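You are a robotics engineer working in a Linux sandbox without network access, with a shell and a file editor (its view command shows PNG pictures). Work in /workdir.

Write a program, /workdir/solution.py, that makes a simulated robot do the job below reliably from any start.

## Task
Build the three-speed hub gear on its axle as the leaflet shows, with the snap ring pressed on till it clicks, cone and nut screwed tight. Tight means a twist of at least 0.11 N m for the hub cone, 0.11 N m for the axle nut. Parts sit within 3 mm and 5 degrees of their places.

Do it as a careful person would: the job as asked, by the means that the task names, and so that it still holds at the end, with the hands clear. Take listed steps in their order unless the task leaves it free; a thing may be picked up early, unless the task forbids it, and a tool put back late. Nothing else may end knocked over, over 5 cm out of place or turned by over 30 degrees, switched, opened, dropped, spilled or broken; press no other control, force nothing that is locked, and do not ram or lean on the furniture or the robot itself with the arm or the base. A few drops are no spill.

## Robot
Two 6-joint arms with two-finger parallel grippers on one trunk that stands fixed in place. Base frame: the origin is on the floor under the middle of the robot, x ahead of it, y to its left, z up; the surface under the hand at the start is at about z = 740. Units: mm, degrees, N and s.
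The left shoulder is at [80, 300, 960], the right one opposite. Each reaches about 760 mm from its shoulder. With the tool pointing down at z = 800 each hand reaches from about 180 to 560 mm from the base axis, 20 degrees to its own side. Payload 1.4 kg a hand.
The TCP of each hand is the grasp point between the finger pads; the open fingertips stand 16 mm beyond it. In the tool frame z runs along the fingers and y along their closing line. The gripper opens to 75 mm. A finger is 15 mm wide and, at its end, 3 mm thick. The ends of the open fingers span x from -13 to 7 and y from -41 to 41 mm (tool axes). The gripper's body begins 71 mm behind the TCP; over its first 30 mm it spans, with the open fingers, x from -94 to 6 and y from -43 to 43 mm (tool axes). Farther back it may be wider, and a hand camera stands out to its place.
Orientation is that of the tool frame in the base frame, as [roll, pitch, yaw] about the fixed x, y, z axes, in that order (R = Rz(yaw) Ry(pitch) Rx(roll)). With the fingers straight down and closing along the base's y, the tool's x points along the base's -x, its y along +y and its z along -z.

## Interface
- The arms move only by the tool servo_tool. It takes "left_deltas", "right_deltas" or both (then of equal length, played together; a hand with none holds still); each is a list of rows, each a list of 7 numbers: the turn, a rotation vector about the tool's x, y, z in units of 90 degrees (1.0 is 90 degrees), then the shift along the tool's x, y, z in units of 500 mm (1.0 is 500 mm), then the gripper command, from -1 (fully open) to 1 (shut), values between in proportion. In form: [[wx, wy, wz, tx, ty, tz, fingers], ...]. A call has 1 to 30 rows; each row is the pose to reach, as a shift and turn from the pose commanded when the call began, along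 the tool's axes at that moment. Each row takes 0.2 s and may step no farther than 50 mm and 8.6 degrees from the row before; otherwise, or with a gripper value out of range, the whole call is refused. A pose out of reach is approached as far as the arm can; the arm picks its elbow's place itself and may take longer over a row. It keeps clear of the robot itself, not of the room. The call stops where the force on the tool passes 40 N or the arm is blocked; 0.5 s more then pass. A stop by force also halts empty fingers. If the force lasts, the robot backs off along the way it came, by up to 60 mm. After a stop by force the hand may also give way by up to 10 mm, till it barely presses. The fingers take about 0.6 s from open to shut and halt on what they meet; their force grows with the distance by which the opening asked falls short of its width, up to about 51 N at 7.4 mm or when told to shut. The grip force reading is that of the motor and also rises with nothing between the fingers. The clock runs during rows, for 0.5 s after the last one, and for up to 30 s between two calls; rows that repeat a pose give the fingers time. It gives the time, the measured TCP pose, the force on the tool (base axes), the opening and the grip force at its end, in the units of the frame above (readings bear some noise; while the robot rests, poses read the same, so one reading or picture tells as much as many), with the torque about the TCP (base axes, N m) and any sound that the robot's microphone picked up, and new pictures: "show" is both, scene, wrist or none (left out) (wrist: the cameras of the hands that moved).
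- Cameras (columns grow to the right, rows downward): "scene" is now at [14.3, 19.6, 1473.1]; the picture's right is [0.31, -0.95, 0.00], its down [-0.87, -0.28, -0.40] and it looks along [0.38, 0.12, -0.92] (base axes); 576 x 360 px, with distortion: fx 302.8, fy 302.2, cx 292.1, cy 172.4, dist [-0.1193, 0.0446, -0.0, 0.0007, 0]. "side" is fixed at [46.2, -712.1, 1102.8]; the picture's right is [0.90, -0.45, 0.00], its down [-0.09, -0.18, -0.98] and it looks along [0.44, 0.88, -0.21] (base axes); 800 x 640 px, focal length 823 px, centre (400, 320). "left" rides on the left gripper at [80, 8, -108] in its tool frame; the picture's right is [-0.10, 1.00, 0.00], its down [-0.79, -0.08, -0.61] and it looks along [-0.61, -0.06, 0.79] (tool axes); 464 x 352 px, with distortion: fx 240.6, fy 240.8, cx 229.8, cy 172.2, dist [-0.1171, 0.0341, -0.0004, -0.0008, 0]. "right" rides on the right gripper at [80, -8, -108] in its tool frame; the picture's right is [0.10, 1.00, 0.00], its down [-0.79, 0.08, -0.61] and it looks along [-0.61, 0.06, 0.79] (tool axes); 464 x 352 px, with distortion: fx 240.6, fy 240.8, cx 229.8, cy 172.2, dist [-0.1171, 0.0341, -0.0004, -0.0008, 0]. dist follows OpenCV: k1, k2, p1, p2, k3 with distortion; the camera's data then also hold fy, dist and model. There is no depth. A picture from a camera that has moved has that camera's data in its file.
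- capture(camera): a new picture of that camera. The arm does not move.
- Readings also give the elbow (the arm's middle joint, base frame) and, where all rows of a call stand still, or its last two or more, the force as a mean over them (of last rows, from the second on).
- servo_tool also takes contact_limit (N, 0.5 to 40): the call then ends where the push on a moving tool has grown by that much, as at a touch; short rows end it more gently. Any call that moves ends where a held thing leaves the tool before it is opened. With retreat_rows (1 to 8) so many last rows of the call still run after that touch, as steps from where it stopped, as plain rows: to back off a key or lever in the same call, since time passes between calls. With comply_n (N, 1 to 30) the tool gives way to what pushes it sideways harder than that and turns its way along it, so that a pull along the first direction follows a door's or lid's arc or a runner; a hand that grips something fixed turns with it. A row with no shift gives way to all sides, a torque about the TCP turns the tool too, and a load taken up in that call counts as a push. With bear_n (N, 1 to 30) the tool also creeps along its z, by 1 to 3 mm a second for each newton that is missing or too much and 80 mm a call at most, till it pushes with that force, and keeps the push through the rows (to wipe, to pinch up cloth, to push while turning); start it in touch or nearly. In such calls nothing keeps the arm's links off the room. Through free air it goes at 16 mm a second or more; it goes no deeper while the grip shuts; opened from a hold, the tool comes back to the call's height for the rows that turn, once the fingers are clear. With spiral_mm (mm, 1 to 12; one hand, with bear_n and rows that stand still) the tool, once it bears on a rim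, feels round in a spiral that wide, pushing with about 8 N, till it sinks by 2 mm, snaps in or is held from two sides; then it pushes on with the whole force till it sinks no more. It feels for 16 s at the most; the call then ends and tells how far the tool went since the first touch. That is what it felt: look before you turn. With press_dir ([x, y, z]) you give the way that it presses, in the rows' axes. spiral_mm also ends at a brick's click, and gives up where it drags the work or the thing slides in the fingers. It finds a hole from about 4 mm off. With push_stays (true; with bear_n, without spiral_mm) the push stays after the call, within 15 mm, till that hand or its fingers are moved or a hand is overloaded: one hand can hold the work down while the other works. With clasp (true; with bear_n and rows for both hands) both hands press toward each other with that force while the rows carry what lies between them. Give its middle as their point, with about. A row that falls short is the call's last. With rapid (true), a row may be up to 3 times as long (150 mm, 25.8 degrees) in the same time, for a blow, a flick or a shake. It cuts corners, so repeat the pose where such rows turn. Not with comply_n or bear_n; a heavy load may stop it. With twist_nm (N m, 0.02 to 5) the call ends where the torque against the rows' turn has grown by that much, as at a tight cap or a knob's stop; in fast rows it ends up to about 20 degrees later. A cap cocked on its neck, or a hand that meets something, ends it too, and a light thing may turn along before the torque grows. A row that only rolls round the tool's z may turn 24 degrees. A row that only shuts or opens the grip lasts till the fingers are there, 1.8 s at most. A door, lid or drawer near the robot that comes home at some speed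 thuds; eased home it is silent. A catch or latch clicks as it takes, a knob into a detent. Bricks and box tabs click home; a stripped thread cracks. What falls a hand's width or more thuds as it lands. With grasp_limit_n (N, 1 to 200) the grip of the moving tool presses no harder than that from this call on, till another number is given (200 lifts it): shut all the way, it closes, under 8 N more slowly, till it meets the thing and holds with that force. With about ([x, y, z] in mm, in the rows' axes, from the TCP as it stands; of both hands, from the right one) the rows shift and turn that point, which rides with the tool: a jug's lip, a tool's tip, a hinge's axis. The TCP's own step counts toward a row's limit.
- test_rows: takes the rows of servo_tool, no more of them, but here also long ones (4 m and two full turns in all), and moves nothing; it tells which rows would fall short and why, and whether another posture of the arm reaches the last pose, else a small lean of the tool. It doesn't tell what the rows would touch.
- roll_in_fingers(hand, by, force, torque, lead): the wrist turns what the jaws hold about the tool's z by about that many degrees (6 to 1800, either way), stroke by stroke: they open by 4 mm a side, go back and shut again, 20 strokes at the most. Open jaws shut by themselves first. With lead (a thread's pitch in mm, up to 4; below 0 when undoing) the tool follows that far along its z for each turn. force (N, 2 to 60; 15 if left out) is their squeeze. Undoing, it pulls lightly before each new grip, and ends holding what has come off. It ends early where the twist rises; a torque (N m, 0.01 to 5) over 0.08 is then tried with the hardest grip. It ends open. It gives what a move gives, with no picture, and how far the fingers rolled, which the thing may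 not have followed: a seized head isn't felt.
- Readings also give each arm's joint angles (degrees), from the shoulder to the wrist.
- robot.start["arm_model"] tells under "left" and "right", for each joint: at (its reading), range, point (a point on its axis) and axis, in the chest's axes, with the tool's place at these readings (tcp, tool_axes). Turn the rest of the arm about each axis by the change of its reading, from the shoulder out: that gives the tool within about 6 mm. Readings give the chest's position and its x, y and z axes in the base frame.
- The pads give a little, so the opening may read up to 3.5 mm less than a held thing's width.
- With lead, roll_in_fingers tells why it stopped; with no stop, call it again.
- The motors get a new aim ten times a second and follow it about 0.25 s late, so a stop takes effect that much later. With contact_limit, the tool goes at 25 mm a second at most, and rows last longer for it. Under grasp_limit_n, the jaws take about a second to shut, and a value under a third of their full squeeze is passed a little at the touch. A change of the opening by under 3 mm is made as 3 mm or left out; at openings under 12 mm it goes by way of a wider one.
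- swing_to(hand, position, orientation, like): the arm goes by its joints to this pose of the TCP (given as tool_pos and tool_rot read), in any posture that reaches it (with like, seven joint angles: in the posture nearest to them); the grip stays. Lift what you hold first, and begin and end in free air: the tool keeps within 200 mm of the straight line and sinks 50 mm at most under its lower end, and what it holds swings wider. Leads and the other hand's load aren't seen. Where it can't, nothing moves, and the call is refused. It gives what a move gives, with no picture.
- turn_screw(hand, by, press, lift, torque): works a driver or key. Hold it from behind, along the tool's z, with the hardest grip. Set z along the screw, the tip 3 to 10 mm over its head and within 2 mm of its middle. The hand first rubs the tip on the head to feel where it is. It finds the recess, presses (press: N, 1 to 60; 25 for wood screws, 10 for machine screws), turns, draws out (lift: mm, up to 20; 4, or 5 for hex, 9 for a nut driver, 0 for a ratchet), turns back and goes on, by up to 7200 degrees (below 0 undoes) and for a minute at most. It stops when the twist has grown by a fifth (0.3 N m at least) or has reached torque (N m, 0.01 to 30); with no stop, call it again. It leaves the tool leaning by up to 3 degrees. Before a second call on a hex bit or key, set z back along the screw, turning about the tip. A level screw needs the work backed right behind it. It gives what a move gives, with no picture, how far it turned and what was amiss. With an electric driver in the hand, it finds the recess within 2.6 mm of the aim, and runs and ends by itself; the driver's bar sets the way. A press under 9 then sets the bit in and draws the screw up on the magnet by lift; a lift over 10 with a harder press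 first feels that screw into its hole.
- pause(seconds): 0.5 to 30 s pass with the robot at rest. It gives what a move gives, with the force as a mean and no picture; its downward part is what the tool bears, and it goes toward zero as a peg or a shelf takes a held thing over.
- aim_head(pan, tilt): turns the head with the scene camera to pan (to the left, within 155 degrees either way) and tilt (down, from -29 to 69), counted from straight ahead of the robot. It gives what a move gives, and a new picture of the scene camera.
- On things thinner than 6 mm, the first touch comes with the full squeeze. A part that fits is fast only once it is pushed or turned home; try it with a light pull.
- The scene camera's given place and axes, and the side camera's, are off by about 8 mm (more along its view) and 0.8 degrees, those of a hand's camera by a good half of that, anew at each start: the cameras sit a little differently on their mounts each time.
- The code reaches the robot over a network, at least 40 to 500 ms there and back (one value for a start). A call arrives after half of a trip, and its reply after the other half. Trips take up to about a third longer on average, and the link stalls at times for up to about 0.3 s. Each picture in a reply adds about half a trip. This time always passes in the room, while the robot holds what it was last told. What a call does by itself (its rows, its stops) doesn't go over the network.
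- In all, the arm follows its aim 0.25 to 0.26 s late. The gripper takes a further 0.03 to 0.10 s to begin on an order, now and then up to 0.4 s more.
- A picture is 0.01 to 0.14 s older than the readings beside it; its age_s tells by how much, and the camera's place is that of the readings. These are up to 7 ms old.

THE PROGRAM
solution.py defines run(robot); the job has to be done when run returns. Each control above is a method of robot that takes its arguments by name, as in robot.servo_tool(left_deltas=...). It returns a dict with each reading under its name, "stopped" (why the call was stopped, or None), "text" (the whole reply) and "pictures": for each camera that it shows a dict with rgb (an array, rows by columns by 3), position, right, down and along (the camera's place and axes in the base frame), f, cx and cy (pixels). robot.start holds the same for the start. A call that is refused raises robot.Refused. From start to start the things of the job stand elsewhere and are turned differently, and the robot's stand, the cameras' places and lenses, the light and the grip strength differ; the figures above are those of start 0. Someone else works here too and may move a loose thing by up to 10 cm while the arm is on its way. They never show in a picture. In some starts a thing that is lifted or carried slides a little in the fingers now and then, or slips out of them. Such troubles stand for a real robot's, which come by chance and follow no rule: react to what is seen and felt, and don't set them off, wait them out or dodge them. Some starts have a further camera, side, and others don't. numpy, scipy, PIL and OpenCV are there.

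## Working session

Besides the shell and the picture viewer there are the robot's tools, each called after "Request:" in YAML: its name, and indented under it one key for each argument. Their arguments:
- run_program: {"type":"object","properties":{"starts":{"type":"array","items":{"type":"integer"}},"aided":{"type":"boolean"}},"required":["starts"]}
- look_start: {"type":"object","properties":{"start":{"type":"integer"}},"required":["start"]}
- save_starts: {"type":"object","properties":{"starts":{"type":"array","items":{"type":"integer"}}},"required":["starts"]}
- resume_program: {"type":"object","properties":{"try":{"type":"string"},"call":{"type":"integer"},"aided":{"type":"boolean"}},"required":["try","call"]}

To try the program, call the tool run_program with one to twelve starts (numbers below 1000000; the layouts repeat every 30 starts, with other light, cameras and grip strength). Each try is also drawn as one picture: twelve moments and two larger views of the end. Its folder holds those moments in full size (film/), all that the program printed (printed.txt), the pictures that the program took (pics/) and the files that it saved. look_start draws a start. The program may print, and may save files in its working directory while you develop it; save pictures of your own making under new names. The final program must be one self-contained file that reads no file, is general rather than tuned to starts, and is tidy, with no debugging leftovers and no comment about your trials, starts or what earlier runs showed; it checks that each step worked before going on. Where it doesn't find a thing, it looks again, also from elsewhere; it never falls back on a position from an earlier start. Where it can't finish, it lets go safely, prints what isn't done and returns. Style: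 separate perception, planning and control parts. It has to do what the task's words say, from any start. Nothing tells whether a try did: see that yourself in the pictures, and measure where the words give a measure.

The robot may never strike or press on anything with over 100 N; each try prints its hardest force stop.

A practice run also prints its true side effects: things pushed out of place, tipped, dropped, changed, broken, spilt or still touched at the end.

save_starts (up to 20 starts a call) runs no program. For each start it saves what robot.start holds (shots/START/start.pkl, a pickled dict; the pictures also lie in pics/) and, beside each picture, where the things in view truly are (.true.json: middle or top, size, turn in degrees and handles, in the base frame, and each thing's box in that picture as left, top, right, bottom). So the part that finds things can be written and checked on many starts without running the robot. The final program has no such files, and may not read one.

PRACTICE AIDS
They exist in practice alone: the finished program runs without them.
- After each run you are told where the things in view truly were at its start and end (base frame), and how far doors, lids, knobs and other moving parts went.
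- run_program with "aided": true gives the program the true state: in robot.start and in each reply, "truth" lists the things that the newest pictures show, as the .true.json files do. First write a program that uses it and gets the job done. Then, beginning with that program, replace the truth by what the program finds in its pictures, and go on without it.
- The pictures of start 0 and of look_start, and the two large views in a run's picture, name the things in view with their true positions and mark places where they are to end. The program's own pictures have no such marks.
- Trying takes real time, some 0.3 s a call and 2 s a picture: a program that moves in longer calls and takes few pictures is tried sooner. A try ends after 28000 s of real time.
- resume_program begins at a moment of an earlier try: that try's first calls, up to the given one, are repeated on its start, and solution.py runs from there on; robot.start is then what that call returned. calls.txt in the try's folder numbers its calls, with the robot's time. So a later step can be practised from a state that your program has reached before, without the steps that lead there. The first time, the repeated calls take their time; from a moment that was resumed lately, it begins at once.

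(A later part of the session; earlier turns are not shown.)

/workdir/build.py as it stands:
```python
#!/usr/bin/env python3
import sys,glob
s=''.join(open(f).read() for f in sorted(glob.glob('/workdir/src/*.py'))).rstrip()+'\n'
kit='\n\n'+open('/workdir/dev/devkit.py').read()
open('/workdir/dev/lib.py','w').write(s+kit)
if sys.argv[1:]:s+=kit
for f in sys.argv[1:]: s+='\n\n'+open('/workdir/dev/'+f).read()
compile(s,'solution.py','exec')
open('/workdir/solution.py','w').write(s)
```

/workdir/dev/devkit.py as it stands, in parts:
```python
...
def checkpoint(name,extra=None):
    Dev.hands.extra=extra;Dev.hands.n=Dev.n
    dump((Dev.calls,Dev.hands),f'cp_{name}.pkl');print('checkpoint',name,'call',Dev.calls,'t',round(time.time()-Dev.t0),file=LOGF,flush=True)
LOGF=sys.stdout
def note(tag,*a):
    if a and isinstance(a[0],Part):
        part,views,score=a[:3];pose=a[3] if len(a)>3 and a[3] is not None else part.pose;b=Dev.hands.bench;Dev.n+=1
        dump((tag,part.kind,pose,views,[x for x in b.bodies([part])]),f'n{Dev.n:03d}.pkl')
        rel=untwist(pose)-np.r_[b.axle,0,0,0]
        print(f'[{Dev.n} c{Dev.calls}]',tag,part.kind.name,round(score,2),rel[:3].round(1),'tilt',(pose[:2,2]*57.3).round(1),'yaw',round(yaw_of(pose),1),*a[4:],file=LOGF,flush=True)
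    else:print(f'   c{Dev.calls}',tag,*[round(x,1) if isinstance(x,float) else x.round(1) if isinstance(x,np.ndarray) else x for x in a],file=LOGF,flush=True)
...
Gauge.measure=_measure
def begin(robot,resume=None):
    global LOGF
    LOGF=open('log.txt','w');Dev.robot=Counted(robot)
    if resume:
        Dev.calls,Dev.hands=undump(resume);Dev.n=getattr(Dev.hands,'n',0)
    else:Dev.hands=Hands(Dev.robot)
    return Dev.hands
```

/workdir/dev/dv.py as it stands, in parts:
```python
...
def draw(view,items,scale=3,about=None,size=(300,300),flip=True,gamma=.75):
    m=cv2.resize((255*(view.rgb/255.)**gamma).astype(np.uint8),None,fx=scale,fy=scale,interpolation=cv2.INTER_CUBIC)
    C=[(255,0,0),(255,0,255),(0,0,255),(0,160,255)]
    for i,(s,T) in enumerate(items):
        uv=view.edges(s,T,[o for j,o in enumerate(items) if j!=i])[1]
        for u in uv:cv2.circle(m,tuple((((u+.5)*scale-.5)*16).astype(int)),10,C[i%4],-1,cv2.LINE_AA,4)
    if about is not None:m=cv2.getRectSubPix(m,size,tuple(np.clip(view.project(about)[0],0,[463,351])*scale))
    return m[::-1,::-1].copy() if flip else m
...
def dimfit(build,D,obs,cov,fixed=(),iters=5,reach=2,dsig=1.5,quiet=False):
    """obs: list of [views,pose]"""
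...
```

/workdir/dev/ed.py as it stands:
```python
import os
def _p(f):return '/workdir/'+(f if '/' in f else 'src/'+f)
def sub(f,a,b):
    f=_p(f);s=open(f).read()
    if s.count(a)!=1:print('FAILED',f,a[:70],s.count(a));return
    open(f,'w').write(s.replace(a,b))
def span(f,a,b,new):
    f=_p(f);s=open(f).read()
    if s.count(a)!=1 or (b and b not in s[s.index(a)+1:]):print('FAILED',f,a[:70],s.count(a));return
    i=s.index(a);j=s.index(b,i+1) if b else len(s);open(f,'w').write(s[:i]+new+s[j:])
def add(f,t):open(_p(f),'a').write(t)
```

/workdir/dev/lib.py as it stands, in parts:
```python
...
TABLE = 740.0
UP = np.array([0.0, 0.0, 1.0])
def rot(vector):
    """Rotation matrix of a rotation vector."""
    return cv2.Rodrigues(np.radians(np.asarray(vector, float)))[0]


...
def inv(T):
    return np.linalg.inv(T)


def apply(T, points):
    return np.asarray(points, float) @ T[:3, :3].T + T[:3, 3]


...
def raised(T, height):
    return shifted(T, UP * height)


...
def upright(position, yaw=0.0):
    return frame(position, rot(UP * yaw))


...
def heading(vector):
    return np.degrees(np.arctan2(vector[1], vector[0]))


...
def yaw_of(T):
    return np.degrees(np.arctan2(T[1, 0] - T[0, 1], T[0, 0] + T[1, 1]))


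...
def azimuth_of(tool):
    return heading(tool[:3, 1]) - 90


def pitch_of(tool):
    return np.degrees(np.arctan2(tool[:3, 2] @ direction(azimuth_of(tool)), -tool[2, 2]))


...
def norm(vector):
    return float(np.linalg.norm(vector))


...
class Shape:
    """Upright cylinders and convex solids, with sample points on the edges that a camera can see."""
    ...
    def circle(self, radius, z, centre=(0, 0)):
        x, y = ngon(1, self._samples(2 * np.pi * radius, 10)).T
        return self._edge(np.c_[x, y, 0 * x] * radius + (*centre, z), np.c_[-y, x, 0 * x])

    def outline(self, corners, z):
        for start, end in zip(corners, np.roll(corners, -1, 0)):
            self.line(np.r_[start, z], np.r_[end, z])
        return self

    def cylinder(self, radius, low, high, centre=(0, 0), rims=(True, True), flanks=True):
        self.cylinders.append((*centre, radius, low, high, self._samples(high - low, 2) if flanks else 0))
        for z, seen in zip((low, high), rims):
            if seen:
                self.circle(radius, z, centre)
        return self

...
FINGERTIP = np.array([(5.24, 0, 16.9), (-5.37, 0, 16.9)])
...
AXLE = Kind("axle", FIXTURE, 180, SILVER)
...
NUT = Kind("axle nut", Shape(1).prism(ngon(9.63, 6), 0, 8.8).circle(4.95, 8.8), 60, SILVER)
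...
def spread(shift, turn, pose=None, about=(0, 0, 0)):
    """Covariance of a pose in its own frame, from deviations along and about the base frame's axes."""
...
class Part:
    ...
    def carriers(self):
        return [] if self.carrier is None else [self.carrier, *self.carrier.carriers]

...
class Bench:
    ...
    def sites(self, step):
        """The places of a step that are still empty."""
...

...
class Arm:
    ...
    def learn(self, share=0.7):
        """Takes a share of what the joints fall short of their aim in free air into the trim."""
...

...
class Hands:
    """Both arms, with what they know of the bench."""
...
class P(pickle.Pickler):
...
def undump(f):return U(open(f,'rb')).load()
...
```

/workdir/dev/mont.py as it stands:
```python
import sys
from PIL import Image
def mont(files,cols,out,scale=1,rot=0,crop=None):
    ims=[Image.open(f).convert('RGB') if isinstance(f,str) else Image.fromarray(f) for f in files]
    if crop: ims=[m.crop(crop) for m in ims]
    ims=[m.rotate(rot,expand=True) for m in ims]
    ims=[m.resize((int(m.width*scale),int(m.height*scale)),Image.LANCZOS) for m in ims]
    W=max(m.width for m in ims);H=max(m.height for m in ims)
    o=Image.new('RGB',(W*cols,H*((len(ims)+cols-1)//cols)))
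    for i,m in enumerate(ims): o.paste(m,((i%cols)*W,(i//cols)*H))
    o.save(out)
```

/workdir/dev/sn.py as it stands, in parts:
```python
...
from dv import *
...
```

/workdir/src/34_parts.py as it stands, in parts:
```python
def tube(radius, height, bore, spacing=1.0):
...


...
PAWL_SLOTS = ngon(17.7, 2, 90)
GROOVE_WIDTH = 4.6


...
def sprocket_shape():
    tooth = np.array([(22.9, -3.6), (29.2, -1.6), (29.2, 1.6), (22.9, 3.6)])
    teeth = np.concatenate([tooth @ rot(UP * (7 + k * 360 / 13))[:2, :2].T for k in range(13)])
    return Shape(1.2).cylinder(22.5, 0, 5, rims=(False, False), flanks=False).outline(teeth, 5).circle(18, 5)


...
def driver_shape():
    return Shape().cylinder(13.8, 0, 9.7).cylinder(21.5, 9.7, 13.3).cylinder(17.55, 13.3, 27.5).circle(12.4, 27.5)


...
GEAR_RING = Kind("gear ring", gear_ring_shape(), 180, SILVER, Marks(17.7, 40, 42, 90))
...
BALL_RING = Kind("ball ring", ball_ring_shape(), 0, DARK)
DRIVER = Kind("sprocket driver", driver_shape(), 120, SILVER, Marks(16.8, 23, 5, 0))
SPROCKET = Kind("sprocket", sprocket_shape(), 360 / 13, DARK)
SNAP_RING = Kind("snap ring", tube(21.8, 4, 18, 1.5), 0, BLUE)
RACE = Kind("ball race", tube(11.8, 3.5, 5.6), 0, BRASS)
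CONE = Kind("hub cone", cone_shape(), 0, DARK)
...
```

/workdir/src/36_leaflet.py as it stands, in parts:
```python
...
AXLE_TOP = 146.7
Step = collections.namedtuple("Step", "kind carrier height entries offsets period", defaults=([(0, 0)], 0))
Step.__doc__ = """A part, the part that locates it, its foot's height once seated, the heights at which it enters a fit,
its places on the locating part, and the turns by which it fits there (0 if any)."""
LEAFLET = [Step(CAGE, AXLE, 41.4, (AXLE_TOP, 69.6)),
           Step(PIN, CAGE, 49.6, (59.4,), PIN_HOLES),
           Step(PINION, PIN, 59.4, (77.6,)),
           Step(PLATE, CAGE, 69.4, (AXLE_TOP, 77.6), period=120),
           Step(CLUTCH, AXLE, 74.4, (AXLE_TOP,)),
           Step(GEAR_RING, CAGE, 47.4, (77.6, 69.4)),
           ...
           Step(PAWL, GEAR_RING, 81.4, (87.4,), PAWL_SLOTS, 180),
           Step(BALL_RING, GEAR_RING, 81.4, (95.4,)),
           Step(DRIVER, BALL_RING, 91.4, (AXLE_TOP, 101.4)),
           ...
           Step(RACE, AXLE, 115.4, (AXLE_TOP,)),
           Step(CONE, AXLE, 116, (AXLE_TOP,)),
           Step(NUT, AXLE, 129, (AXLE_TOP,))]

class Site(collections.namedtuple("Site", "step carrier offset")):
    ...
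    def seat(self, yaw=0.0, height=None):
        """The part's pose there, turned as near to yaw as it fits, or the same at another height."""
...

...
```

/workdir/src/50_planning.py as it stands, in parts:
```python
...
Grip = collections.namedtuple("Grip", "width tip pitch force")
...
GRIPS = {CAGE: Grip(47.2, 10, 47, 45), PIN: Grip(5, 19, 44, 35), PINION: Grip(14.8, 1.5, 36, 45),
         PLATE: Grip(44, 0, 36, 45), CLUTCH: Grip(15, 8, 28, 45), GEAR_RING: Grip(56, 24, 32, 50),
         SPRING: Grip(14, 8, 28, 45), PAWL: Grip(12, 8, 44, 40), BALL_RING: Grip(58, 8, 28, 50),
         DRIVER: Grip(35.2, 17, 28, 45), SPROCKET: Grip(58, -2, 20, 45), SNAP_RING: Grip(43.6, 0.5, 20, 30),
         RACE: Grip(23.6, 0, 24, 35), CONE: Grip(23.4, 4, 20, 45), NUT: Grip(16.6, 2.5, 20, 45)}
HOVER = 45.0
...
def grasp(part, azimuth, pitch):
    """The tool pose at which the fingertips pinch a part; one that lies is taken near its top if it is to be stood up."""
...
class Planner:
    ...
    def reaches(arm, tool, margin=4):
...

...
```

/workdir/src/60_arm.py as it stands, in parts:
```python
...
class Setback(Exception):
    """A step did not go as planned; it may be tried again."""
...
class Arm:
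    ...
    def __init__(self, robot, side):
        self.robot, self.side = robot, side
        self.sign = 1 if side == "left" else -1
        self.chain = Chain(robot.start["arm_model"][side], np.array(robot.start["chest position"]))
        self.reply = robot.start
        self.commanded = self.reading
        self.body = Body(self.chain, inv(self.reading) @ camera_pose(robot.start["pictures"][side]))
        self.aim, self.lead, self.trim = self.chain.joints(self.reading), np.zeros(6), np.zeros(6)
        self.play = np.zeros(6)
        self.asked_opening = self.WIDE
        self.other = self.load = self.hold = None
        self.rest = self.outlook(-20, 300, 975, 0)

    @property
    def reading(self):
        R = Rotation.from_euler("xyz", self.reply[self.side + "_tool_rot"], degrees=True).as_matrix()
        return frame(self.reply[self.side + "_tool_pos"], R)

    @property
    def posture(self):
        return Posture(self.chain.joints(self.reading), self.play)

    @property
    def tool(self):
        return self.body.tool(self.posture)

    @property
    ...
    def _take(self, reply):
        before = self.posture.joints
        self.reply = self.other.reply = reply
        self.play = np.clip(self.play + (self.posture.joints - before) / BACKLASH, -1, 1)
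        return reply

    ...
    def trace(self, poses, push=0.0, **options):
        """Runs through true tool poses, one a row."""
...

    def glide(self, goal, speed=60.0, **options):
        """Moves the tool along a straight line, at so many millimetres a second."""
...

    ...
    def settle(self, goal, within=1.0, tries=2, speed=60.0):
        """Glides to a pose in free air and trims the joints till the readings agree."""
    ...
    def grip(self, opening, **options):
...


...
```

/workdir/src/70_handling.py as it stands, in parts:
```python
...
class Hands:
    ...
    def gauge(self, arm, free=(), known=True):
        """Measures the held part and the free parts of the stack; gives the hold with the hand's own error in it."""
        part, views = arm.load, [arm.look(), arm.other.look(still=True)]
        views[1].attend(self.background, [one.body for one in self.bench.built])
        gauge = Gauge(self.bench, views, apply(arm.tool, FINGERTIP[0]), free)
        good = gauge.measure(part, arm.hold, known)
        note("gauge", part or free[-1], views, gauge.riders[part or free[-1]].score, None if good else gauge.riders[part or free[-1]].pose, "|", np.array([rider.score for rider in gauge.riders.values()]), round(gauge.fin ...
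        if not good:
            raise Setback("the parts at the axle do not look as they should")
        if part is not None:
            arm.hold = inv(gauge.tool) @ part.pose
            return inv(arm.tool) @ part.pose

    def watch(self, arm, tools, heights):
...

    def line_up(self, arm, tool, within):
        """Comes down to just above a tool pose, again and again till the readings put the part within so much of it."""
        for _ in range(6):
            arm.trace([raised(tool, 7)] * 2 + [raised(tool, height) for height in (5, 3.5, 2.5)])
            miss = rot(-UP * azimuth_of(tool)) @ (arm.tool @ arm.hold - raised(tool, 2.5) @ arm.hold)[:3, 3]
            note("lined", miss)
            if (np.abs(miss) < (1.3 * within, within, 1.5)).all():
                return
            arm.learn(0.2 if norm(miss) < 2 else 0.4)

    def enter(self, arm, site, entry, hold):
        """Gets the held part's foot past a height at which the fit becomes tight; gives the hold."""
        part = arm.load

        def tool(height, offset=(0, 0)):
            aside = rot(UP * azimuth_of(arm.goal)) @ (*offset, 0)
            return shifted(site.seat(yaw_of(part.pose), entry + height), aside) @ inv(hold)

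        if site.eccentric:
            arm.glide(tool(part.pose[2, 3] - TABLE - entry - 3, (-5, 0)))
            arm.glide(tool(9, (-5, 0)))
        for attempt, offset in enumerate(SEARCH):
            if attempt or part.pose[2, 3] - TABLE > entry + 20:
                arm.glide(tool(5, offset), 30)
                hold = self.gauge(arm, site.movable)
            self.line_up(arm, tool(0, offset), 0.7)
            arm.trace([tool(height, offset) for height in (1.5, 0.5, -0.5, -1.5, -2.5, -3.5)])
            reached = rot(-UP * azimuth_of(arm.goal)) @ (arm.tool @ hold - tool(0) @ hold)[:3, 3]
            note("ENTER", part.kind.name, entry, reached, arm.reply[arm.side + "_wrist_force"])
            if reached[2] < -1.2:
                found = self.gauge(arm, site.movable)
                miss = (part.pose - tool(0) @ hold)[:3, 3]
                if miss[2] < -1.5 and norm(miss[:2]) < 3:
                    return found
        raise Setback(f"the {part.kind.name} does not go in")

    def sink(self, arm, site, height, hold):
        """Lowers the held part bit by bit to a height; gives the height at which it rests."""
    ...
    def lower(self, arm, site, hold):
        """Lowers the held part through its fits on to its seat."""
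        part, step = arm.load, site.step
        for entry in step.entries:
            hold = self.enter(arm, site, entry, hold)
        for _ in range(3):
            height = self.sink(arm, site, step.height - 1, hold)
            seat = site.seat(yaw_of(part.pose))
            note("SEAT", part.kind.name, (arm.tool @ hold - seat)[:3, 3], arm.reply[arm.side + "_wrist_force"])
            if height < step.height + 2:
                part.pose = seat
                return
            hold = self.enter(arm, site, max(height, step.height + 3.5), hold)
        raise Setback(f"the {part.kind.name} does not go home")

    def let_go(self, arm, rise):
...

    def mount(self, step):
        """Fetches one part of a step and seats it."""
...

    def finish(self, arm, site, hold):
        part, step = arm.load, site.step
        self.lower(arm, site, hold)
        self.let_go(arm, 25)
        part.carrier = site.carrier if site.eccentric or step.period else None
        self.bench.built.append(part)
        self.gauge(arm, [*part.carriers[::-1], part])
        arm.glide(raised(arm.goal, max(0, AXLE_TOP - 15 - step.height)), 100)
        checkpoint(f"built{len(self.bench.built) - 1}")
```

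View /workdir/pics/a.png

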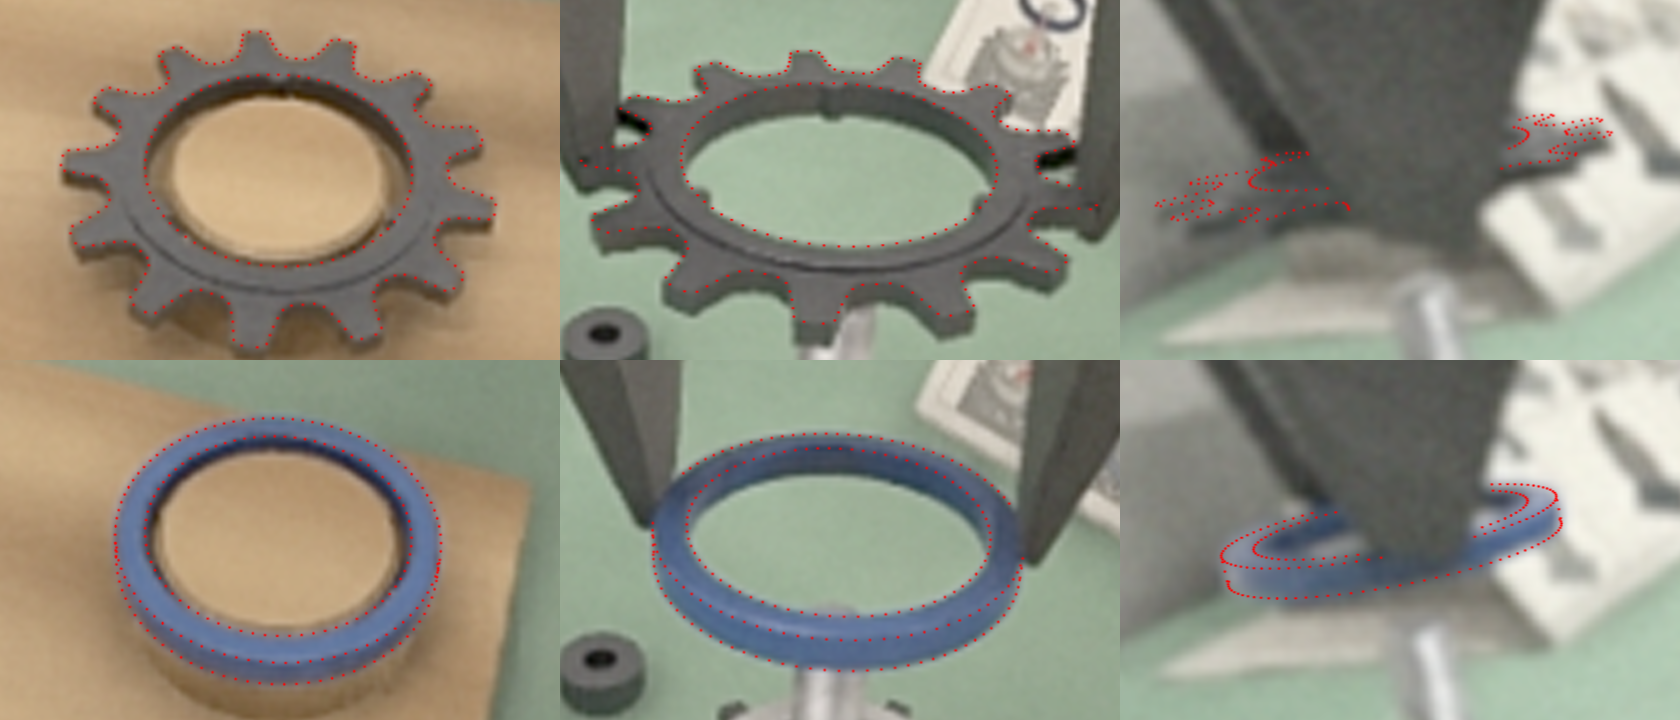

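```bash
cd /workdir/dev; cat > /tmp/e.py <<'EOF'
from ed import *
sub('34_parts.py','[(22.9, -3.6), (29.2, -1.6), (29.2, 1.6), (22.9, 3.6)]','[(22.9, -3.4), (29.3, -1.7), (29.3, 1.7), (22.9, 3.4)]')
sub('34_parts.py','.outline(teeth, 5).circle(18, 5)','.outline(teeth, 4.05).circle(18, 5)')
sub('34_parts.py','Shape(1.2).cylinder(22.5, 0, 5,','Shape(1.5).cylinder(22, 0, 5,')
sub('34_parts.py','tube(21.8, 4, 18, 1.5)','Shape().cylinder(21.95, 0.5, 4.5).circle(18, 4.5)')
span('36_leaflet.py','Step = collections','LEAFLET = [','''Step = collections.namedtuple("Step", "kind carrier height entries offsets period drop", defaults=([(0, 0)], 0, 0))
Step.__doc__ = """A part, the part that locates it, its foot's height when it is let go, the heights at which it enters a fit,
its places on the locating part, the turns by which it fits there (0 if any), and how much deeper it ends."""
''')
span('36_leaflet.py','           Step(BALL_RING','           Step(CONE','''           Step(BALL_RING, GEAR_RING, 82, (95.4,)),
           Step(DRIVER, BALL_RING, 91.8, (AXLE_TOP, 102)),
           Step(SPROCKET, DRIVER, 105.8, (119.5,), period=120),
           Step(SNAP_RING, DRIVER, 112.3, (119.5,), drop=1.3),
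           Step(RACE, DRIVER, 119.5, (AXLE_TOP,), drop=3.5),
''')
sub('50_planning.py','SNAP_RING: Grip(43.6, 0.5, 20, 30)','SNAP_RING: Grip(43.9, 1, 20, 45)')
sub('50_planning.py','RACE: Grip(23.6, 0, 24, 35)','RACE: Grip(23.6, 1, 24, 35)')
sub('60_arm.py','''        self.reply = self.other.reply = reply
''','''        self.reply = self.other.reply = reply
        self.heard += str(reply.get("heard", ""))
''')
sub('60_arm.py','''        self.asked_opening = self.WIDE
''','''        self.asked_opening, self.heard = self.WIDE, ""
''')
sub('dev/devkit.py','def begin(','Arm.heard=""\ndef begin(')
sub('70_handling.py','''        if part is not None:
            arm.hold = inv(gauge.tool) @ part.pose
            return inv(arm.tool) @ part.pose
''','''        if part is None:
            return inv(arm.tool) @ gauge.tool
        arm.hold = inv(gauge.tool) @ part.pose
        return inv(arm.tool) @ part.pose
''')
span('70_handling.py','    def finish(','','''    def press(self, arm, part):
        """Presses on the snap ring's top with both fingertips, ever harder, till it clicks."""
        for _ in range(4):
            error = self.gauge(arm, [part])
            tool = raised(grasp(part, azimuth_of(arm.goal), pitch_of(arm.goal)), part.kind.height - GRIPS[part.kind].tip) @ inv(error)
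            arm.grip(2 * SNAP_BORE + 2)
            arm.settle(raised(tool, 4), 0.7)
            for push in range(3, 31, 3):
                arm.trace([raised(tool, -1)] * 3, push)
                note("push", push, (arm.tool - tool)[:3, 3], arm.reply[arm.side + "_wrist_force"])
                if arm.clicked:
                    break
            arm.trace([raised(tool, height) for height in (0, 2, 8, 15)], (push / 2, 0, 0, 0))
            if arm.clicked:
                return
        raise Setback("the snap ring does not click")

    def finish(self, arm, site, hold):
        part, step = arm.load, site.step
        arm.heard = ""
        self.lower(arm, site, hold)
        self.let_go(arm, 25)
        part.carrier = site.carrier if site.eccentric or step.period else None
        self.bench.built.append(part)
        if part.kind is SNAP_RING and not arm.clicked:
            self.press(arm, part)
        part.pose = site.seat(yaw_of(part.pose), step.height - step.drop)
        self.gauge(arm, [*part.carriers[::-1], part])
        arm.glide(raised(arm.goal, max(0, AXLE_TOP - 5 - step.height)), 100)
        checkpoint(f"built{len(self.bench.built) - 1}")
''')
sub('60_arm.py','''    @property
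    def stance(self):''','''    @property
    def clicked(self):
        return "snap" in self.heard or "click" in self.heard

    @property
    def stance(self):''')
sub('34_parts.py','GROOVE_WIDTH = 4.6\n','GROOVE_WIDTH, SNAP_BORE = 4.6, 18\n')
sub('34_parts.py','.circle(18, 4.5)','.circle(SNAP_BORE, 4.5)')
EOF
PYTHONPATH=. python /tmp/e.py; cat > x1.py <<'EOF'
def run(robot):
    h=begin(robot,'/workdir/runs/044_start0/cp_built16.pkl');b=h.bench
    try:
        for step in LEAFLET[11:13]:
            for k in range(9):
                if b.sites(step):h.mount(step)
    except Exception:
        traceback.print_exc(file=LOGF,limit=-3)
    LOGF.flush()
EOF
cd ..; ./build.py x1.py
```

```text
(no output)
```

Request:
resume_program:
  try: "044_start0"
  call: 1120

```text
start 0: the program ran to its end; ended at 1863 s after 85 calls; force stops 0; side effects: hub race is still touched; picture: runs/049_start0/film.png
truly, at the start (base frame, mm): planet cage middle [369.0, 134.0, 749.0], turned -79.0 degrees; pinion pin middle [384.0, -37.0, 764.0], turned -88.0 degrees; planet pinion middle [455.0, 141.0, 745.0], turned 22.0 degrees; pinion pin middle [385.0, -77.0, 764.0], turned -88.0 degrees; planet pinion middle [498.0, 298.0, 745.0], turned 144.0 degrees; pinion pin middle [387.0, -117.0, 764.0], turned -88.0 degrees; planet pinion middle [307.0, 232.0, 745.0], turned 96.0 degrees; cage plate middle [441.0, -50.0, 762.0], turned -48.0 degrees; sliding clutch middle [444.0, 341.0, 749.0], turned 67.0 degrees; gear ring middle [308.0, 426.0, 760.0], turned -89.0 degrees; clutch spring middle [626.0, -198.0, 749.0], turned -124.0 degrees; pawl middle [251.0, -50.0, 747.0], turned -121.0 degrees; pawl middle [488.0, 14.0, 742.0], turned 155.0 degrees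; ball ring middle [590.0, 136.0, 750.0], turned -142.0 degrees; sprocket driver middle [613.0, 18.0, 754.0], turned 65.0 degrees; sprocket middle [464.0, -134.0, 762.0], turned -78.0 degrees
truly, at the end (base frame, mm): planet cage middle [458.0, 79.0, 791.0], turned 159.0 degrees; gear ring middle [459.0, 79.0, 808.0], turned 90.0 degrees; ball ring middle [459.0, 79.0, 832.0], turned -157.0 degrees; sprocket driver middle [459.0, 80.0, 846.0], turned 79.0 degrees; sprocket middle [459.0, 80.0, 849.0], turned -44.0 degrees; hub ball race middle [433.0, -216.0, 807.0], turned -88.0 degrees; snap ring middle [459.0, 80.0, 854.0], turned -58.0 degrees; hub cone middle [511.0, 229.0, 747.0], turned -62.0 degrees; axle nut middle [367.0, 323.0, 744.0], turned 162.0 degrees; hub parts board middle [449.0, -130.0, 752.0], turned -88.0 degrees; dust cap middle [363.0, -355.0, 757.0], turned -90.0 degrees; rubber tread middle [473.0, -396.0, 774.0], turned -96.0 degrees; pedal frame middle [368.0, -450.0, 782.0], turned -84.0 degrees; rubber tread middle [473.0, -474.0, 774.0], turned 98.0 degrees; red tape gun middle [452.0, 567.0, 769.0], turned 5.0 degrees; brown carton right wall middle [428.0, 760.0, 744.0], turned to 2.0 degrees (shut 90.0, open 0.0)
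truly, parts that move: brown carton right bottom flap turns from 90 (shut) to 0 (open) degrees: -0 at the start, -0 to -0 on the way, -0 at the end; brown carton right wall turns from 90 (shut) to 0 (open) degrees: 2 at the start, 2 to 2 on the way, 2 at the end; brown carton back bottom flap turns from 90 (shut) to 0 (open) degrees: 0 at the start, 0 to 0 on the way, 0 at the end
```

```bash
cd /workdir && grep -v "closing\|locate" runs/049_start0/log.txt | cut -c1-200
```

```text
   c1120 way snap ring right 23.0 2.0 -0.3
   c1139 gripped 41.9 43.9
[143 c1150] gauge snap ring 0.73 [  2.2   0.1 160.4] tilt [-0.2 -0.3] yaw 31.8 | [0.69 0.6  0.73] 0.79 [ 2.8  0.  19.1] [ 2.1 -0.  92.2 44.8]
   c1150 hold [ 2.8  0.  19.1] [ 4.6  0.  18.3]
checkpoint over17 call 1150 t 21
[144 c1154] gauge snap ring 0.67 [  1.   -1.5 122.7] tilt [0.2 0.2] yaw 31.6 | [0.68 0.62 0.67] 0.78 [ 3.1  0.  18.8] [ 2.  -0.1 92.6 44.8]
   c1155 lined [ 0.5 -0.6  2.1]
   c1156 lined [ 0.4 -0.5  0.5]
   c1157 ENTER snap ring 119.5 [-0.6 -0.  -2.5] [-2.8, -1.8, -2.1]
[145 c1160] gauge snap ring 0.69 [  2.    0.3 117.4] tilt [-0.2 -0.2] yaw 31.7 | [0.67 0.47 0.69] 0.79 [ 2.9  0.1 19. ] [ 1.9 -0.1 92.7 44.7]
   c1161 SEAT snap ring [-0.   0.  -1.2] [3.6, 3.0, 8.4]
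[146 c1167] gauge snap ring 0.77 [  1.9   0.1 112.7] tilt [-0.  0.] yaw 31.7 | [0.61 0.77] 0.88 
   c1172 push 3 [-2.4 -3.3  0.3] [-3.6, -4.0, 2.2]
   c1173 push 6 [-2.5 -3.4 -0.5] [2.1, 3.1, 8.5]
   c1174 push 9 [-2.4 -3.3 -0.8] [1.0, 2.3, 12.3]
   c1175 push 12 [-2.8 -3.6 -2.1] [-1.7, -1.2, 12.9]
   c1176 push 15 [-4.1 -4.5 -4.3] [-3.1, -2.2, 14.9]
  TEXT 1177 heard: snap
   c1177 push 18 [-4.4 -4.8 -4.9] [-0.9, -1.5, 19.2]
[147 c1181] gauge snap ring 0.76 [  1.7   0.2 111.3] tilt [0.1 0.1] yaw 31.7 | [0.62 0.76] 0.89 
checkpoint built17 call 1182 t 63
   c1182 way ball race right 27.0 -12.0 3.7
   c1204 gripped 23.0 23.6
Traceback (most recent call last):
  File "solution.py", line 2308, in run
    if b.sites(step):h.mount(step)
                     ~~~~~~~^^^^^^
  File "solution.py", line 2205, in mount
    hold = self.bring(arm, site)
  File "solution.py", line 2112, in bring
    raise Setback(f"the {step.kind.name} is held so that it cannot be seated")
<run_path>.Setback: the ball race is held so that it cannot be seated
```

```bash
cd /workdir/dev; cat > /tmp/e.py <<'EOF'
from ed import *
sub('36_leaflet.py','Step(RACE, DRIVER, 119.5, (AXLE_TOP,), drop=3.5)','Step(RACE, DRIVER, 121.5, (AXLE_TOP,), drop=5.5)')
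sub('70_handling.py','self.sink(arm, site, step.height - 1, hold)','self.sink(arm, site, step.height - 1 - step.drop / 2, hold)')
span('70_handling.py','    def line_up(','    def enter(','''    def line_up(self, arm, tool, within):
        """Comes down to just above a tool pose, again and again till the readings put the hand within so much of it."""
        point = FINGERTIP[0] if arm.load is None else arm.hold[:3, 3]
        for _ in range(6):
            arm.trace([raised(tool, 7)] * 2 + [raised(tool, height) for height in (5, 3.5, 2.5)])
            miss = rot(-UP * azimuth_of(tool)) @ (apply(arm.tool, point) - apply(raised(tool, 2.5), point))
            note("lined", miss)
            if (np.abs(miss) < (1.3 * within, within, 1.5)).all():
                return
            arm.learn(0.2 if norm(miss) < 2 else 0.4)

''')
sub('70_handling.py','''            arm.settle(raised(tool, 4), 0.7)
''','''            arm.glide(raised(tool, 7))
            self.line_up(arm, tool, 1)
''')
sub('dev/x1.py','044_start0/cp_built16','049_start0/cp_built17')
sub('dev/x1.py','11:13','12:13')
EOF
PYTHONPATH=. python /tmp/e.py; cd ..; ./build.py x1.py
```

```text
(no output)
```

Request:
resume_program:
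  try: "049_start0"
  call: 1182

```text
start 0: the program ran to its end; ended at 1903 s after 50 calls; force stops 0; side effects: none; picture: runs/050_start0/film.png
truly, at the start (base frame, mm): planet cage middle [369.0, 134.0, 749.0], turned -79.0 degrees; pinion pin middle [384.0, -37.0, 764.0], turned -88.0 degrees; planet pinion middle [455.0, 141.0, 745.0], turned 22.0 degrees; pinion pin middle [385.0, -77.0, 764.0], turned -88.0 degrees; planet pinion middle [498.0, 298.0, 745.0], turned 144.0 degrees; pinion pin middle [387.0, -117.0, 764.0], turned -88.0 degrees; planet pinion middle [307.0, 232.0, 745.0], turned 96.0 degrees; cage plate middle [441.0, -50.0, 762.0], turned -48.0 degrees; sliding clutch middle [444.0, 341.0, 749.0], turned 67.0 degrees; gear ring middle [308.0, 426.0, 760.0], turned -89.0 degrees; clutch spring middle [626.0, -198.0, 749.0], turned -124.0 degrees; pawl middle [251.0, -50.0, 747.0], turned -121.0 degrees; pawl middle [488.0, 14.0, 742.0], turned 155.0 degrees; ball ring middle [590.0, 136.0, 750.0], turned -142.0 degrees; sprocket driver middle [613.0, 18.0, 754.0], turned 65.0 degrees; sprocket middle [464.0, -134.0, 762.0], turned -78.0 degrees
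truly, at the end (base frame, mm): planet cage middle [458.0, 79.0, 791.0], turned 159.0 degrees; gear ring middle [459.0, 79.0, 808.0], turned 90.0 degrees; ball ring middle [459.0, 79.0, 832.0], turned -157.0 degrees; sprocket driver middle [459.0, 80.0, 846.0], turned 79.0 degrees; sprocket middle [459.0, 80.0, 849.0], turned -44.0 degrees; hub ball race middle [458.0, 80.0, 859.0], turned -66.0 degrees; snap ring middle [459.0, 80.0, 854.0], turned -58.0 degrees; hub cone middle [511.0, 229.0, 747.0], turned -62.0 degrees; axle nut middle [367.0, 323.0, 744.0], turned 162.0 degrees; hub parts board middle [449.0, -130.0, 752.0], turned -88.0 degrees; hub leaflet middle [795.0, 85.0, 873.0], turned -92.0 degrees
truly, parts that move: brown carton right bottom flap turns from 90 (shut) to 0 (open) degrees: -0 at the start, -0 to -0 on the way, -0 at the end; brown carton right wall turns from 90 (shut) to 0 (open) degrees: 2 at the start, 2 to 2 on the way, 2 at the end; brown carton back bottom flap turns from 90 (shut) to 0 (open) degrees: 0 at the start, 0 to 0 on the way, 0 at the end
```

```bash
cd /workdir && grep -v "closing" runs/050_start0/log.txt | cut -c1-200; cd dev; rm -f ../pics/a.png; python sn.py 050_start0 $(ls ../runs/050_start0/n*.pkl | sed 's/.*n\([0-9]*\).pkl/\1/' | tail -4) s=5 w=400
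```

```text
   c1182 way ball race right 24.0 0.1 -0.3
[148 c1193] locate ball race 0.63 [ -31.2 -295.6   22. ] tilt [-0.1 -0. ] yaw 1.1 [0.63]
[149 c1198] locate ball race 0.65 [ -31.  -295.9   22.5] tilt [-0.2 -0.1] yaw 1.1 [0.65]
[150 c1201] locate ball race 0.67 [ -31.6 -296.    21.8] tilt [-0.1 -0.1] yaw 1.2 [0.67]
[151 c1204] locate ball race 0.69 [ -31.1 -295.1   21.8] tilt [-0.  -0.2] yaw 1.3 [0.69]
   c1205 gripped 21.4 23.6
[152 c1216] gauge ball race 0.74 [  0.8  -0.9 158.6] tilt [0.2 0.7] yaw 31.9 | [0.69 0.58 0.74] 0.9 [ 5.7  0.  17.2] [ 1.8  0.1 92.7 45.3]
   c1216 hold [ 5.7  0.  17.2] [ 4.7  0.  18.2]
checkpoint over18 call 1216 t 86
   c1217 lined [-0.8  0.5 -0.4]
   c1218 ENTER ball race 146.7 [-0.9  0.8 -4.5] [5.9, 5.3, 0.9]
[153 c1221] gauge ball race 0.75 [  0.4  -0.5 141.8] tilt [0.4 0.2] yaw 31.7 | [0.69 0.57 0.75] 0.8 [ 6.1 -0.  16.4] [ 1.9  0.1 92.7 45.1]
   c1225 SEAT ball race [-0.3  0.5 -1.3] [4.3, 3.6, 4.0]
[154 c1231] gauge ball race 0.0 [  1.5  -0.1 116. ] tilt [0. 0.] yaw 31.7 | [0.64 0.  ] 0.87 
checkpoint built18 call 1232 t 101
```

View /workdir/pics/a.png

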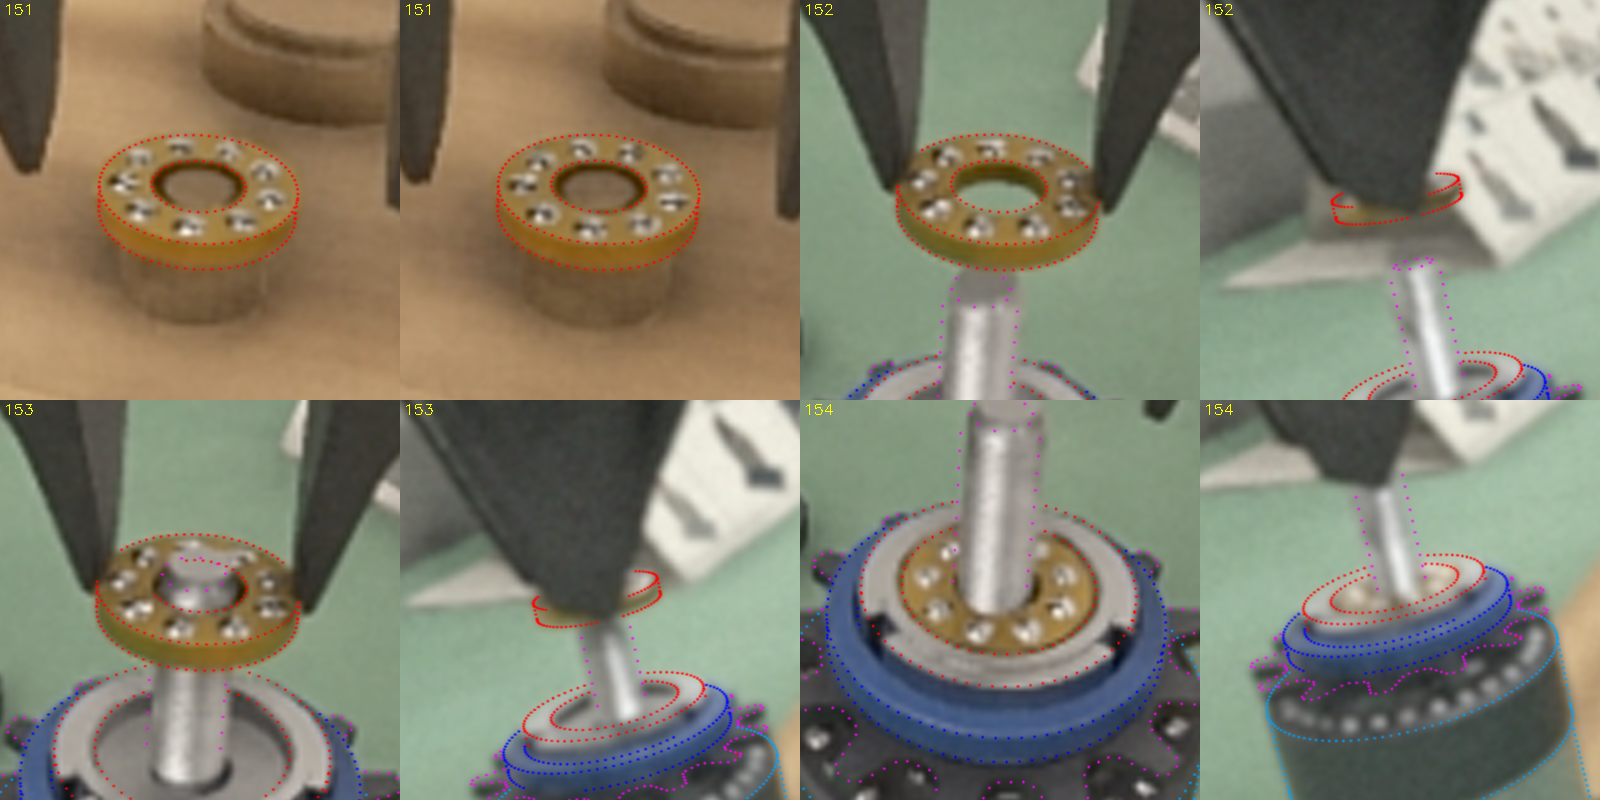

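```bash
cd /workdir/dev
cat > /tmp/e.py <<'EOF'
from ed import *
sub('36_leaflet.py','(AXLE_TOP,), drop=5.5)','(AXLE_TOP,), drop=5)')
sub('34_parts.py','tube(11.8, 3.5, 5.6)','Shape(1).cylinder(11.8, 0.5, 4).circle(5.6, 4)')
sub('34_parts.py','Shape().cylinder(13.8, 0, 9.7).cylinder(21.5, 9.7, 13.3).cylinder(17.55, 13.3, 27.5).circle(12.4, 27.5)','''(Shape().cylinder(13.8, 0, 9.7).cylinder(21.5, 9.7, 13.3).cylinder(17.55, 13.3, 26, rims=(True, False))
            .circle(17.55, 27.5).circle(12.4, 27.5))''')
sub('50_planning.py','RACE: Grip(23.6, 1, 24, 35)','RACE: Grip(23.6, 1.2, 24, 35)')
EOF
PYTHONPATH=. python /tmp/e.py; cd ..; ./build.py x1.py; cd dev; cat > t12.py <<'EOF'
from dv import *
c,h=undump('../runs/050_start0/cp_built18.pkl');b=h.bench;P=h.planner
for ax in ((457,75),(410,180),(510,30),(510,-120),(455,-338)):
  for arm in h.arms:
    ahead=heading(np.r_[ax,0]-arm.chain.base);o=[]
    for z in (147,122):
      for p in (0,5,10,15,20,25,30,35,40):
        part=Part(CONE,upright((*ax,740+z)))
        e=[([None]+list(itertools.takewhile(lambda a:P.reaches(arm,grasp(part,ahead+s*a,p)),range(0,180,2))))[-1] for s in(-1,1)]
        o.append(f'{p}:{e[0]}/{e[1]}' if e[0] is not None else '')
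      o.append('|')
    print(ax,arm.side,round(norm((np.r_[ax,0]-arm.chain.base)[:2])),*o)
EOF
python t12.py
```

```text
(457, 75) left 456  5:114/118 10:112/116 15:108/108 20:100/100 25:94/94 30:92/92 35:90/90 40:88/88 |  5:114/118 10:112/116 15:110/114 20:108/110 25:102/102 30:98/98 35:94/94 40:92/92 |
(457, 75) right 546      25:36/36 30:52/52 35:60/60 40:64/64 |      25:48/46 30:58/58 35:64/64 40:68/68 |
(410, 180) left 370 0:118/122 5:116/120 10:112/116 15:110/114 20:108/112 25:104/108 30:102/106 35:98/102 40:94/98 | 0:118/122 5:116/120 10:112/116 15:110/114 20:108/112 25:104/108 30:102/106 35:98/102 40:94/98 |
(410, 180) right 594        35:26/26 40:42/42 |        35:34/34 40:46/46 |
(510, 30) left 525     20:44/42 25:62/58 30:68/66 35:72/70 40:74/72 |     20:60/56 25:70/68 30:74/72 35:76/74 40:76/76 |
(510, 30) right 558      25:10/10 30:42/42 35:54/54 40:60/60 |      25:32/30 30:50/50 35:58/58 40:62/62 |
(510, -120) left 615         40:28/26 |        35:8/6 40:34/32 |
(510, -120) right 485   10:98/92 15:90/88 20:88/88 25:88/86 30:86/86 35:86/84 40:84/84 |   10:114/114 15:108/106 20:100/98 25:94/94 30:92/92 35:90/88 40:88/88 |
(455, -338) left 750          |          |
(455, -338) right 397 0:120/118 5:118/116 10:116/114 15:112/112 20:110/110 25:108/106 30:104/104 35:102/100 40:98/96 | 0:120/118 5:118/116 10:116/114 15:112/112 20:110/110 25:108/106 30:104/104 35:102/100 40:98/96 |
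```

```bash
cd /workdir/dev; cat > x1.py <<'EOF'
def finish(self,arm,site,hold):
    part=arm.load
    def tool(h,hold):return site.seat(yaw_of(part.pose),AXLE_TOP+h)@inv(hold)
    arm.glide(tool(5,hold),30);hold=self.gauge(arm)
    self.line_up(arm,tool(0,hold),0.7)
    for h in (1.5,0.5,-0.5,-1.5,-2.5,-3.5,-4.5):
        arm.trace([tool(h,hold)]*2)
        note('down',h,rot(-UP*azimuth_of(arm.goal))@(arm.tool@hold-tool(0,hold)@hold)[:3,3],arm.reply[arm.side+'_wrist_force'])
    hold=self.gauge(arm)
    checkpoint('on',(arm,site,hold))
    for h in (-6,-8,-10):
        arm.trace([tool(h,hold)]*2)
        note('down',h,rot(-UP*azimuth_of(arm.goal))@(arm.tool@hold-tool(0,hold)@hold)[:3,3],arm.reply[arm.side+'_wrist_force'])
        if (arm.tool@hold)[2,3]-TABLE-AXLE_TOP>h+4:break
    hold=self.gauge(arm)
    raise Setback('end')
Hands.finish=finish
def run(robot):
    h=begin(robot,'/workdir/runs/050_start0/cp_built18.pkl');b=h.bench
    try:
        for step in LEAFLET[13:14]:
            for k in range(9):
                if b.sites(step):h.mount(step)
    except Exception:
        traceback.print_exc(file=LOGF,limit=-3)
    LOGF.flush()
EOF
cat > /tmp/e.py <<'EOF'
from ed import *
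sub('36_leaflet.py','''Step(CONE, AXLE, 116, (AXLE_TOP,)),
           Step(NUT, AXLE, 129, (AXLE_TOP,))]''','''Step(CONE, AXLE, 145, (AXLE_TOP,), drop=24),
           Step(NUT, AXLE, 145, (AXLE_TOP,), drop=11)]''')
EOF
PYTHONPATH=. python /tmp/e.py; cd ..; ./build.py x1.py
```

```text
(no output)
```

Request:
resume_program:
  try: "050_start0"
  call: 1232

```text
start 0: the program ran to its end; ended at 1980 s after 54 calls; force stops 0; side effects: hub cone is still touched; picture: runs/051_start0/film.png
truly, at the start (base frame, mm): planet cage middle [369.0, 134.0, 749.0], turned -79.0 degrees; pinion pin middle [384.0, -37.0, 764.0], turned -88.0 degrees; planet pinion middle [455.0, 141.0, 745.0], turned 22.0 degrees; pinion pin middle [385.0, -77.0, 764.0], turned -88.0 degrees; planet pinion middle [498.0, 298.0, 745.0], turned 144.0 degrees; pinion pin middle [387.0, -117.0, 764.0], turned -88.0 degrees; planet pinion middle [307.0, 232.0, 745.0], turned 96.0 degrees; cage plate middle [441.0, -50.0, 762.0], turned -48.0 degrees; sliding clutch middle [444.0, 341.0, 749.0], turned 67.0 degrees; gear ring middle [308.0, 426.0, 760.0], turned -89.0 degrees; clutch spring middle [626.0, -198.0, 749.0], turned -124.0 degrees; pawl middle [251.0, -50.0, 747.0], turned -121.0 degrees; pawl middle [488.0, 14.0, 742.0], turned 155.0 degrees; ball ring middle [590.0, 136.0, 750.0], turned -142.0 degrees; sprocket driver middle [613.0, 18.0, 754.0], turned 65.0 degrees; sprocket middle [464.0, -134.0, 762.0], turned -78.0 degrees
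truly, at the end (base frame, mm): planet cage middle [458.0, 79.0, 791.0], turned 159.0 degrees; gear ring middle [459.0, 79.0, 808.0], turned 90.0 degrees; ball ring middle [459.0, 79.0, 832.0], turned -157.0 degrees; sprocket driver middle [459.0, 80.0, 846.0], turned 79.0 degrees; sprocket middle [459.0, 80.0, 849.0], turned -44.0 degrees; hub ball race middle [458.0, 80.0, 859.0], turned -66.0 degrees; snap ring middle [459.0, 80.0, 854.0], turned -58.0 degrees; hub cone middle [458.0, 80.0, 882.0], turned -79.0 degrees; axle nut middle [367.0, 323.0, 744.0], turned 162.0 degrees; hub parts board middle [449.0, -130.0, 752.0], turned -88.0 degrees; dust cap middle [363.0, -355.0, 757.0], turned -90.0 degrees; hub leaflet middle [795.0, 85.0, 873.0], turned -92.0 degrees; rubber tread middle [473.0, -396.0, 774.0], turned -96.0 degrees; pedal frame middle [368.0, -450.0, 782.0], turned -84.0 degrees; rubber tread middle [473.0, -474.0, 774.0], turned 98.0 degrees
truly, parts that move: brown carton right bottom flap turns from 90 (shut) to 0 (open) degrees: -0 at the start, -0 to -0 on the way, -0 at the end; brown carton right wall turns from 90 (shut) to 0 (open) degrees: 2 at the start, 2 to 2 on the way, 2 at the end
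```

```bash
cd /workdir && grep -v "closing\|File\|~~" runs/051_start0/log.txt | cut -c1-200; cd dev; rm -f ../pics/a.png; python sn.py 051_start0 $(ls ../runs/051_start0/n*.pkl | sed 's/.*n\([0-9]*\).pkl/\1/' | tail -4) s=5 w=400
```

```text
   c1232 way hub cone left 20.0 -2.3 1.7
[155 c1243] locate hub cone 0.84 [ 51.2 151.4   5. ] tilt [-0.2  0.1] yaw 0.0 [0.84]
[156 c1248] locate hub cone 0.85 [ 50.1 150.5   4.5] tilt [-0.   0.1] yaw -0.1 [0.85]
[157 c1251] locate hub cone 0.84 [ 50.  150.4   3.8] tilt [0.1 0.1] yaw -0.2 [0.84]
   c1252 gripped 23.7 23.4
[158 c1264] gauge hub cone 0.61 [  3.7  -1.4 156.3] tilt [-0.9 -0.4] yaw -16.0 | [0.59 0.61] 0.8 [ 2.4  0.1 25.1]
   c1264 hold [ 2.4  0.1 25.1] [ 5.1  0.  21.2]
checkpoint over19 call 1264 t 60
[159 c1268] gauge hub cone 0.6 [  0.4  -0.8 150.9] tilt [-0.8  0.1] yaw -15.8 | [0.59 0.6 ] 0.8 [ 2.2  0.2 25.5]
   c1269 lined [ 1.3 -0.6 -0. ]
   c1270 lined [ 0.5  0.  -0.5]
   c1271 down 1.5 [0.3 0.1 0.9] [1.3, -1.0, 0.2]
   c1272 down 0.5 [0.6 0.1 0.6] [-0.6, 0.1, 0.2]
   c1273 down -0.5 [0.9 0.7 0.3] [-1.7, 1.1, 1.1]
   c1274 down -1.5 [ 0.7  0.8 -1.2] [-0.4, 0.3, 1.1]
   c1275 down -2.5 [ 0.3  0.8 -2.3] [1.2, -0.4, 1.5]
   c1276 down -3.5 [ 0.6  0.9 -3.1] [0.2, -0.6, 1.5]
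   c1277 down -4.5 [ 0.1  0.8 -4.2] [0.3, -0.2, 0.7]
[160 c1280] gauge hub cone 0.54 [  0.6   0.5 142.5] tilt [ 0.3 -0.1] yaw -15.9 | [0.6  0.54] 0.78 [ 2.1  0.2 25.5]
checkpoint on call 1280 t 74
   c1281 down -6 [ 0.5  0.4 -6.4] [3.7, -2.3, 0.1]
   c1282 down -8 [ 0.2  0.3 -9.3] [-1.8, 2.5, -0.1]
   c1283 down -10 [ 0.6  0.2 -9.5] [0.5, 0.7, 0.6]
[161 c1286] gauge hub cone 0.54 [  0.3   0.  137.2] tilt [0.5 0.2] yaw -16.2 | [0.61 0.54] 0.79 [ 2.4  0.1 25.4]
Traceback (most recent call last):
<run_path>.Setback: end
```

```bash
cd /workdir/dev; cat > t10.py <<'EOF'
from dv import *
def cone(g):return Shape(1).cylinder(g.r,0,g.f,rims=(True,False)).cylinder(g.R,g.f,g.H).circle(g.b,g.H)
ims=[];obs=[]
for n in (158,159,160,161):
    tag,kind,pose,views,bodies=undump(f'../runs/051_start0/n{n:03d}.pkl');obs+=[[views,pose]]
    for v in views:v.blockers=v.blockers
D,obs,sh=dimfit(cone,dict(r=9.6,f=2.6,R=11.7,H=13,b=4.45),obs,spread((1,1,1),(.7,.7,3)),(),8,2)
for o in obs[0],obs[-1]:
    for v in o[0]:ims.append(draw(v,[(sh,o[1])],7 if v is o[0][0] else 9,apply(o[1],[0,0,6]),(420,360),gamma=.5))
tag,kind,pose,views,bodies=undump(f'../runs/051_start0/n157.pkl')
for v in views:ims.append(draw(v,[(kind.shape,pose)],8,apply(pose,[0,0,6]),(420,360),gamma=.5))
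print([v.pose[:3,3]-pose[:3,3] for v in views])
mont(ims,4,'../pics/a.png')
EOF
rm -f ../pics/a.png; python t10.py
```

```text
rms 0.29 score 0.76 dict(r=9.99,f=2.12,R=12.17,H=13.44,b=4.44)
[array([-103.09,   83.32,  127.79]), array([-105.82,   24.82,  127.91]), array([-111.71,   27.19,  104.19]), array([-112.77,   27.06,   87.43])]
```

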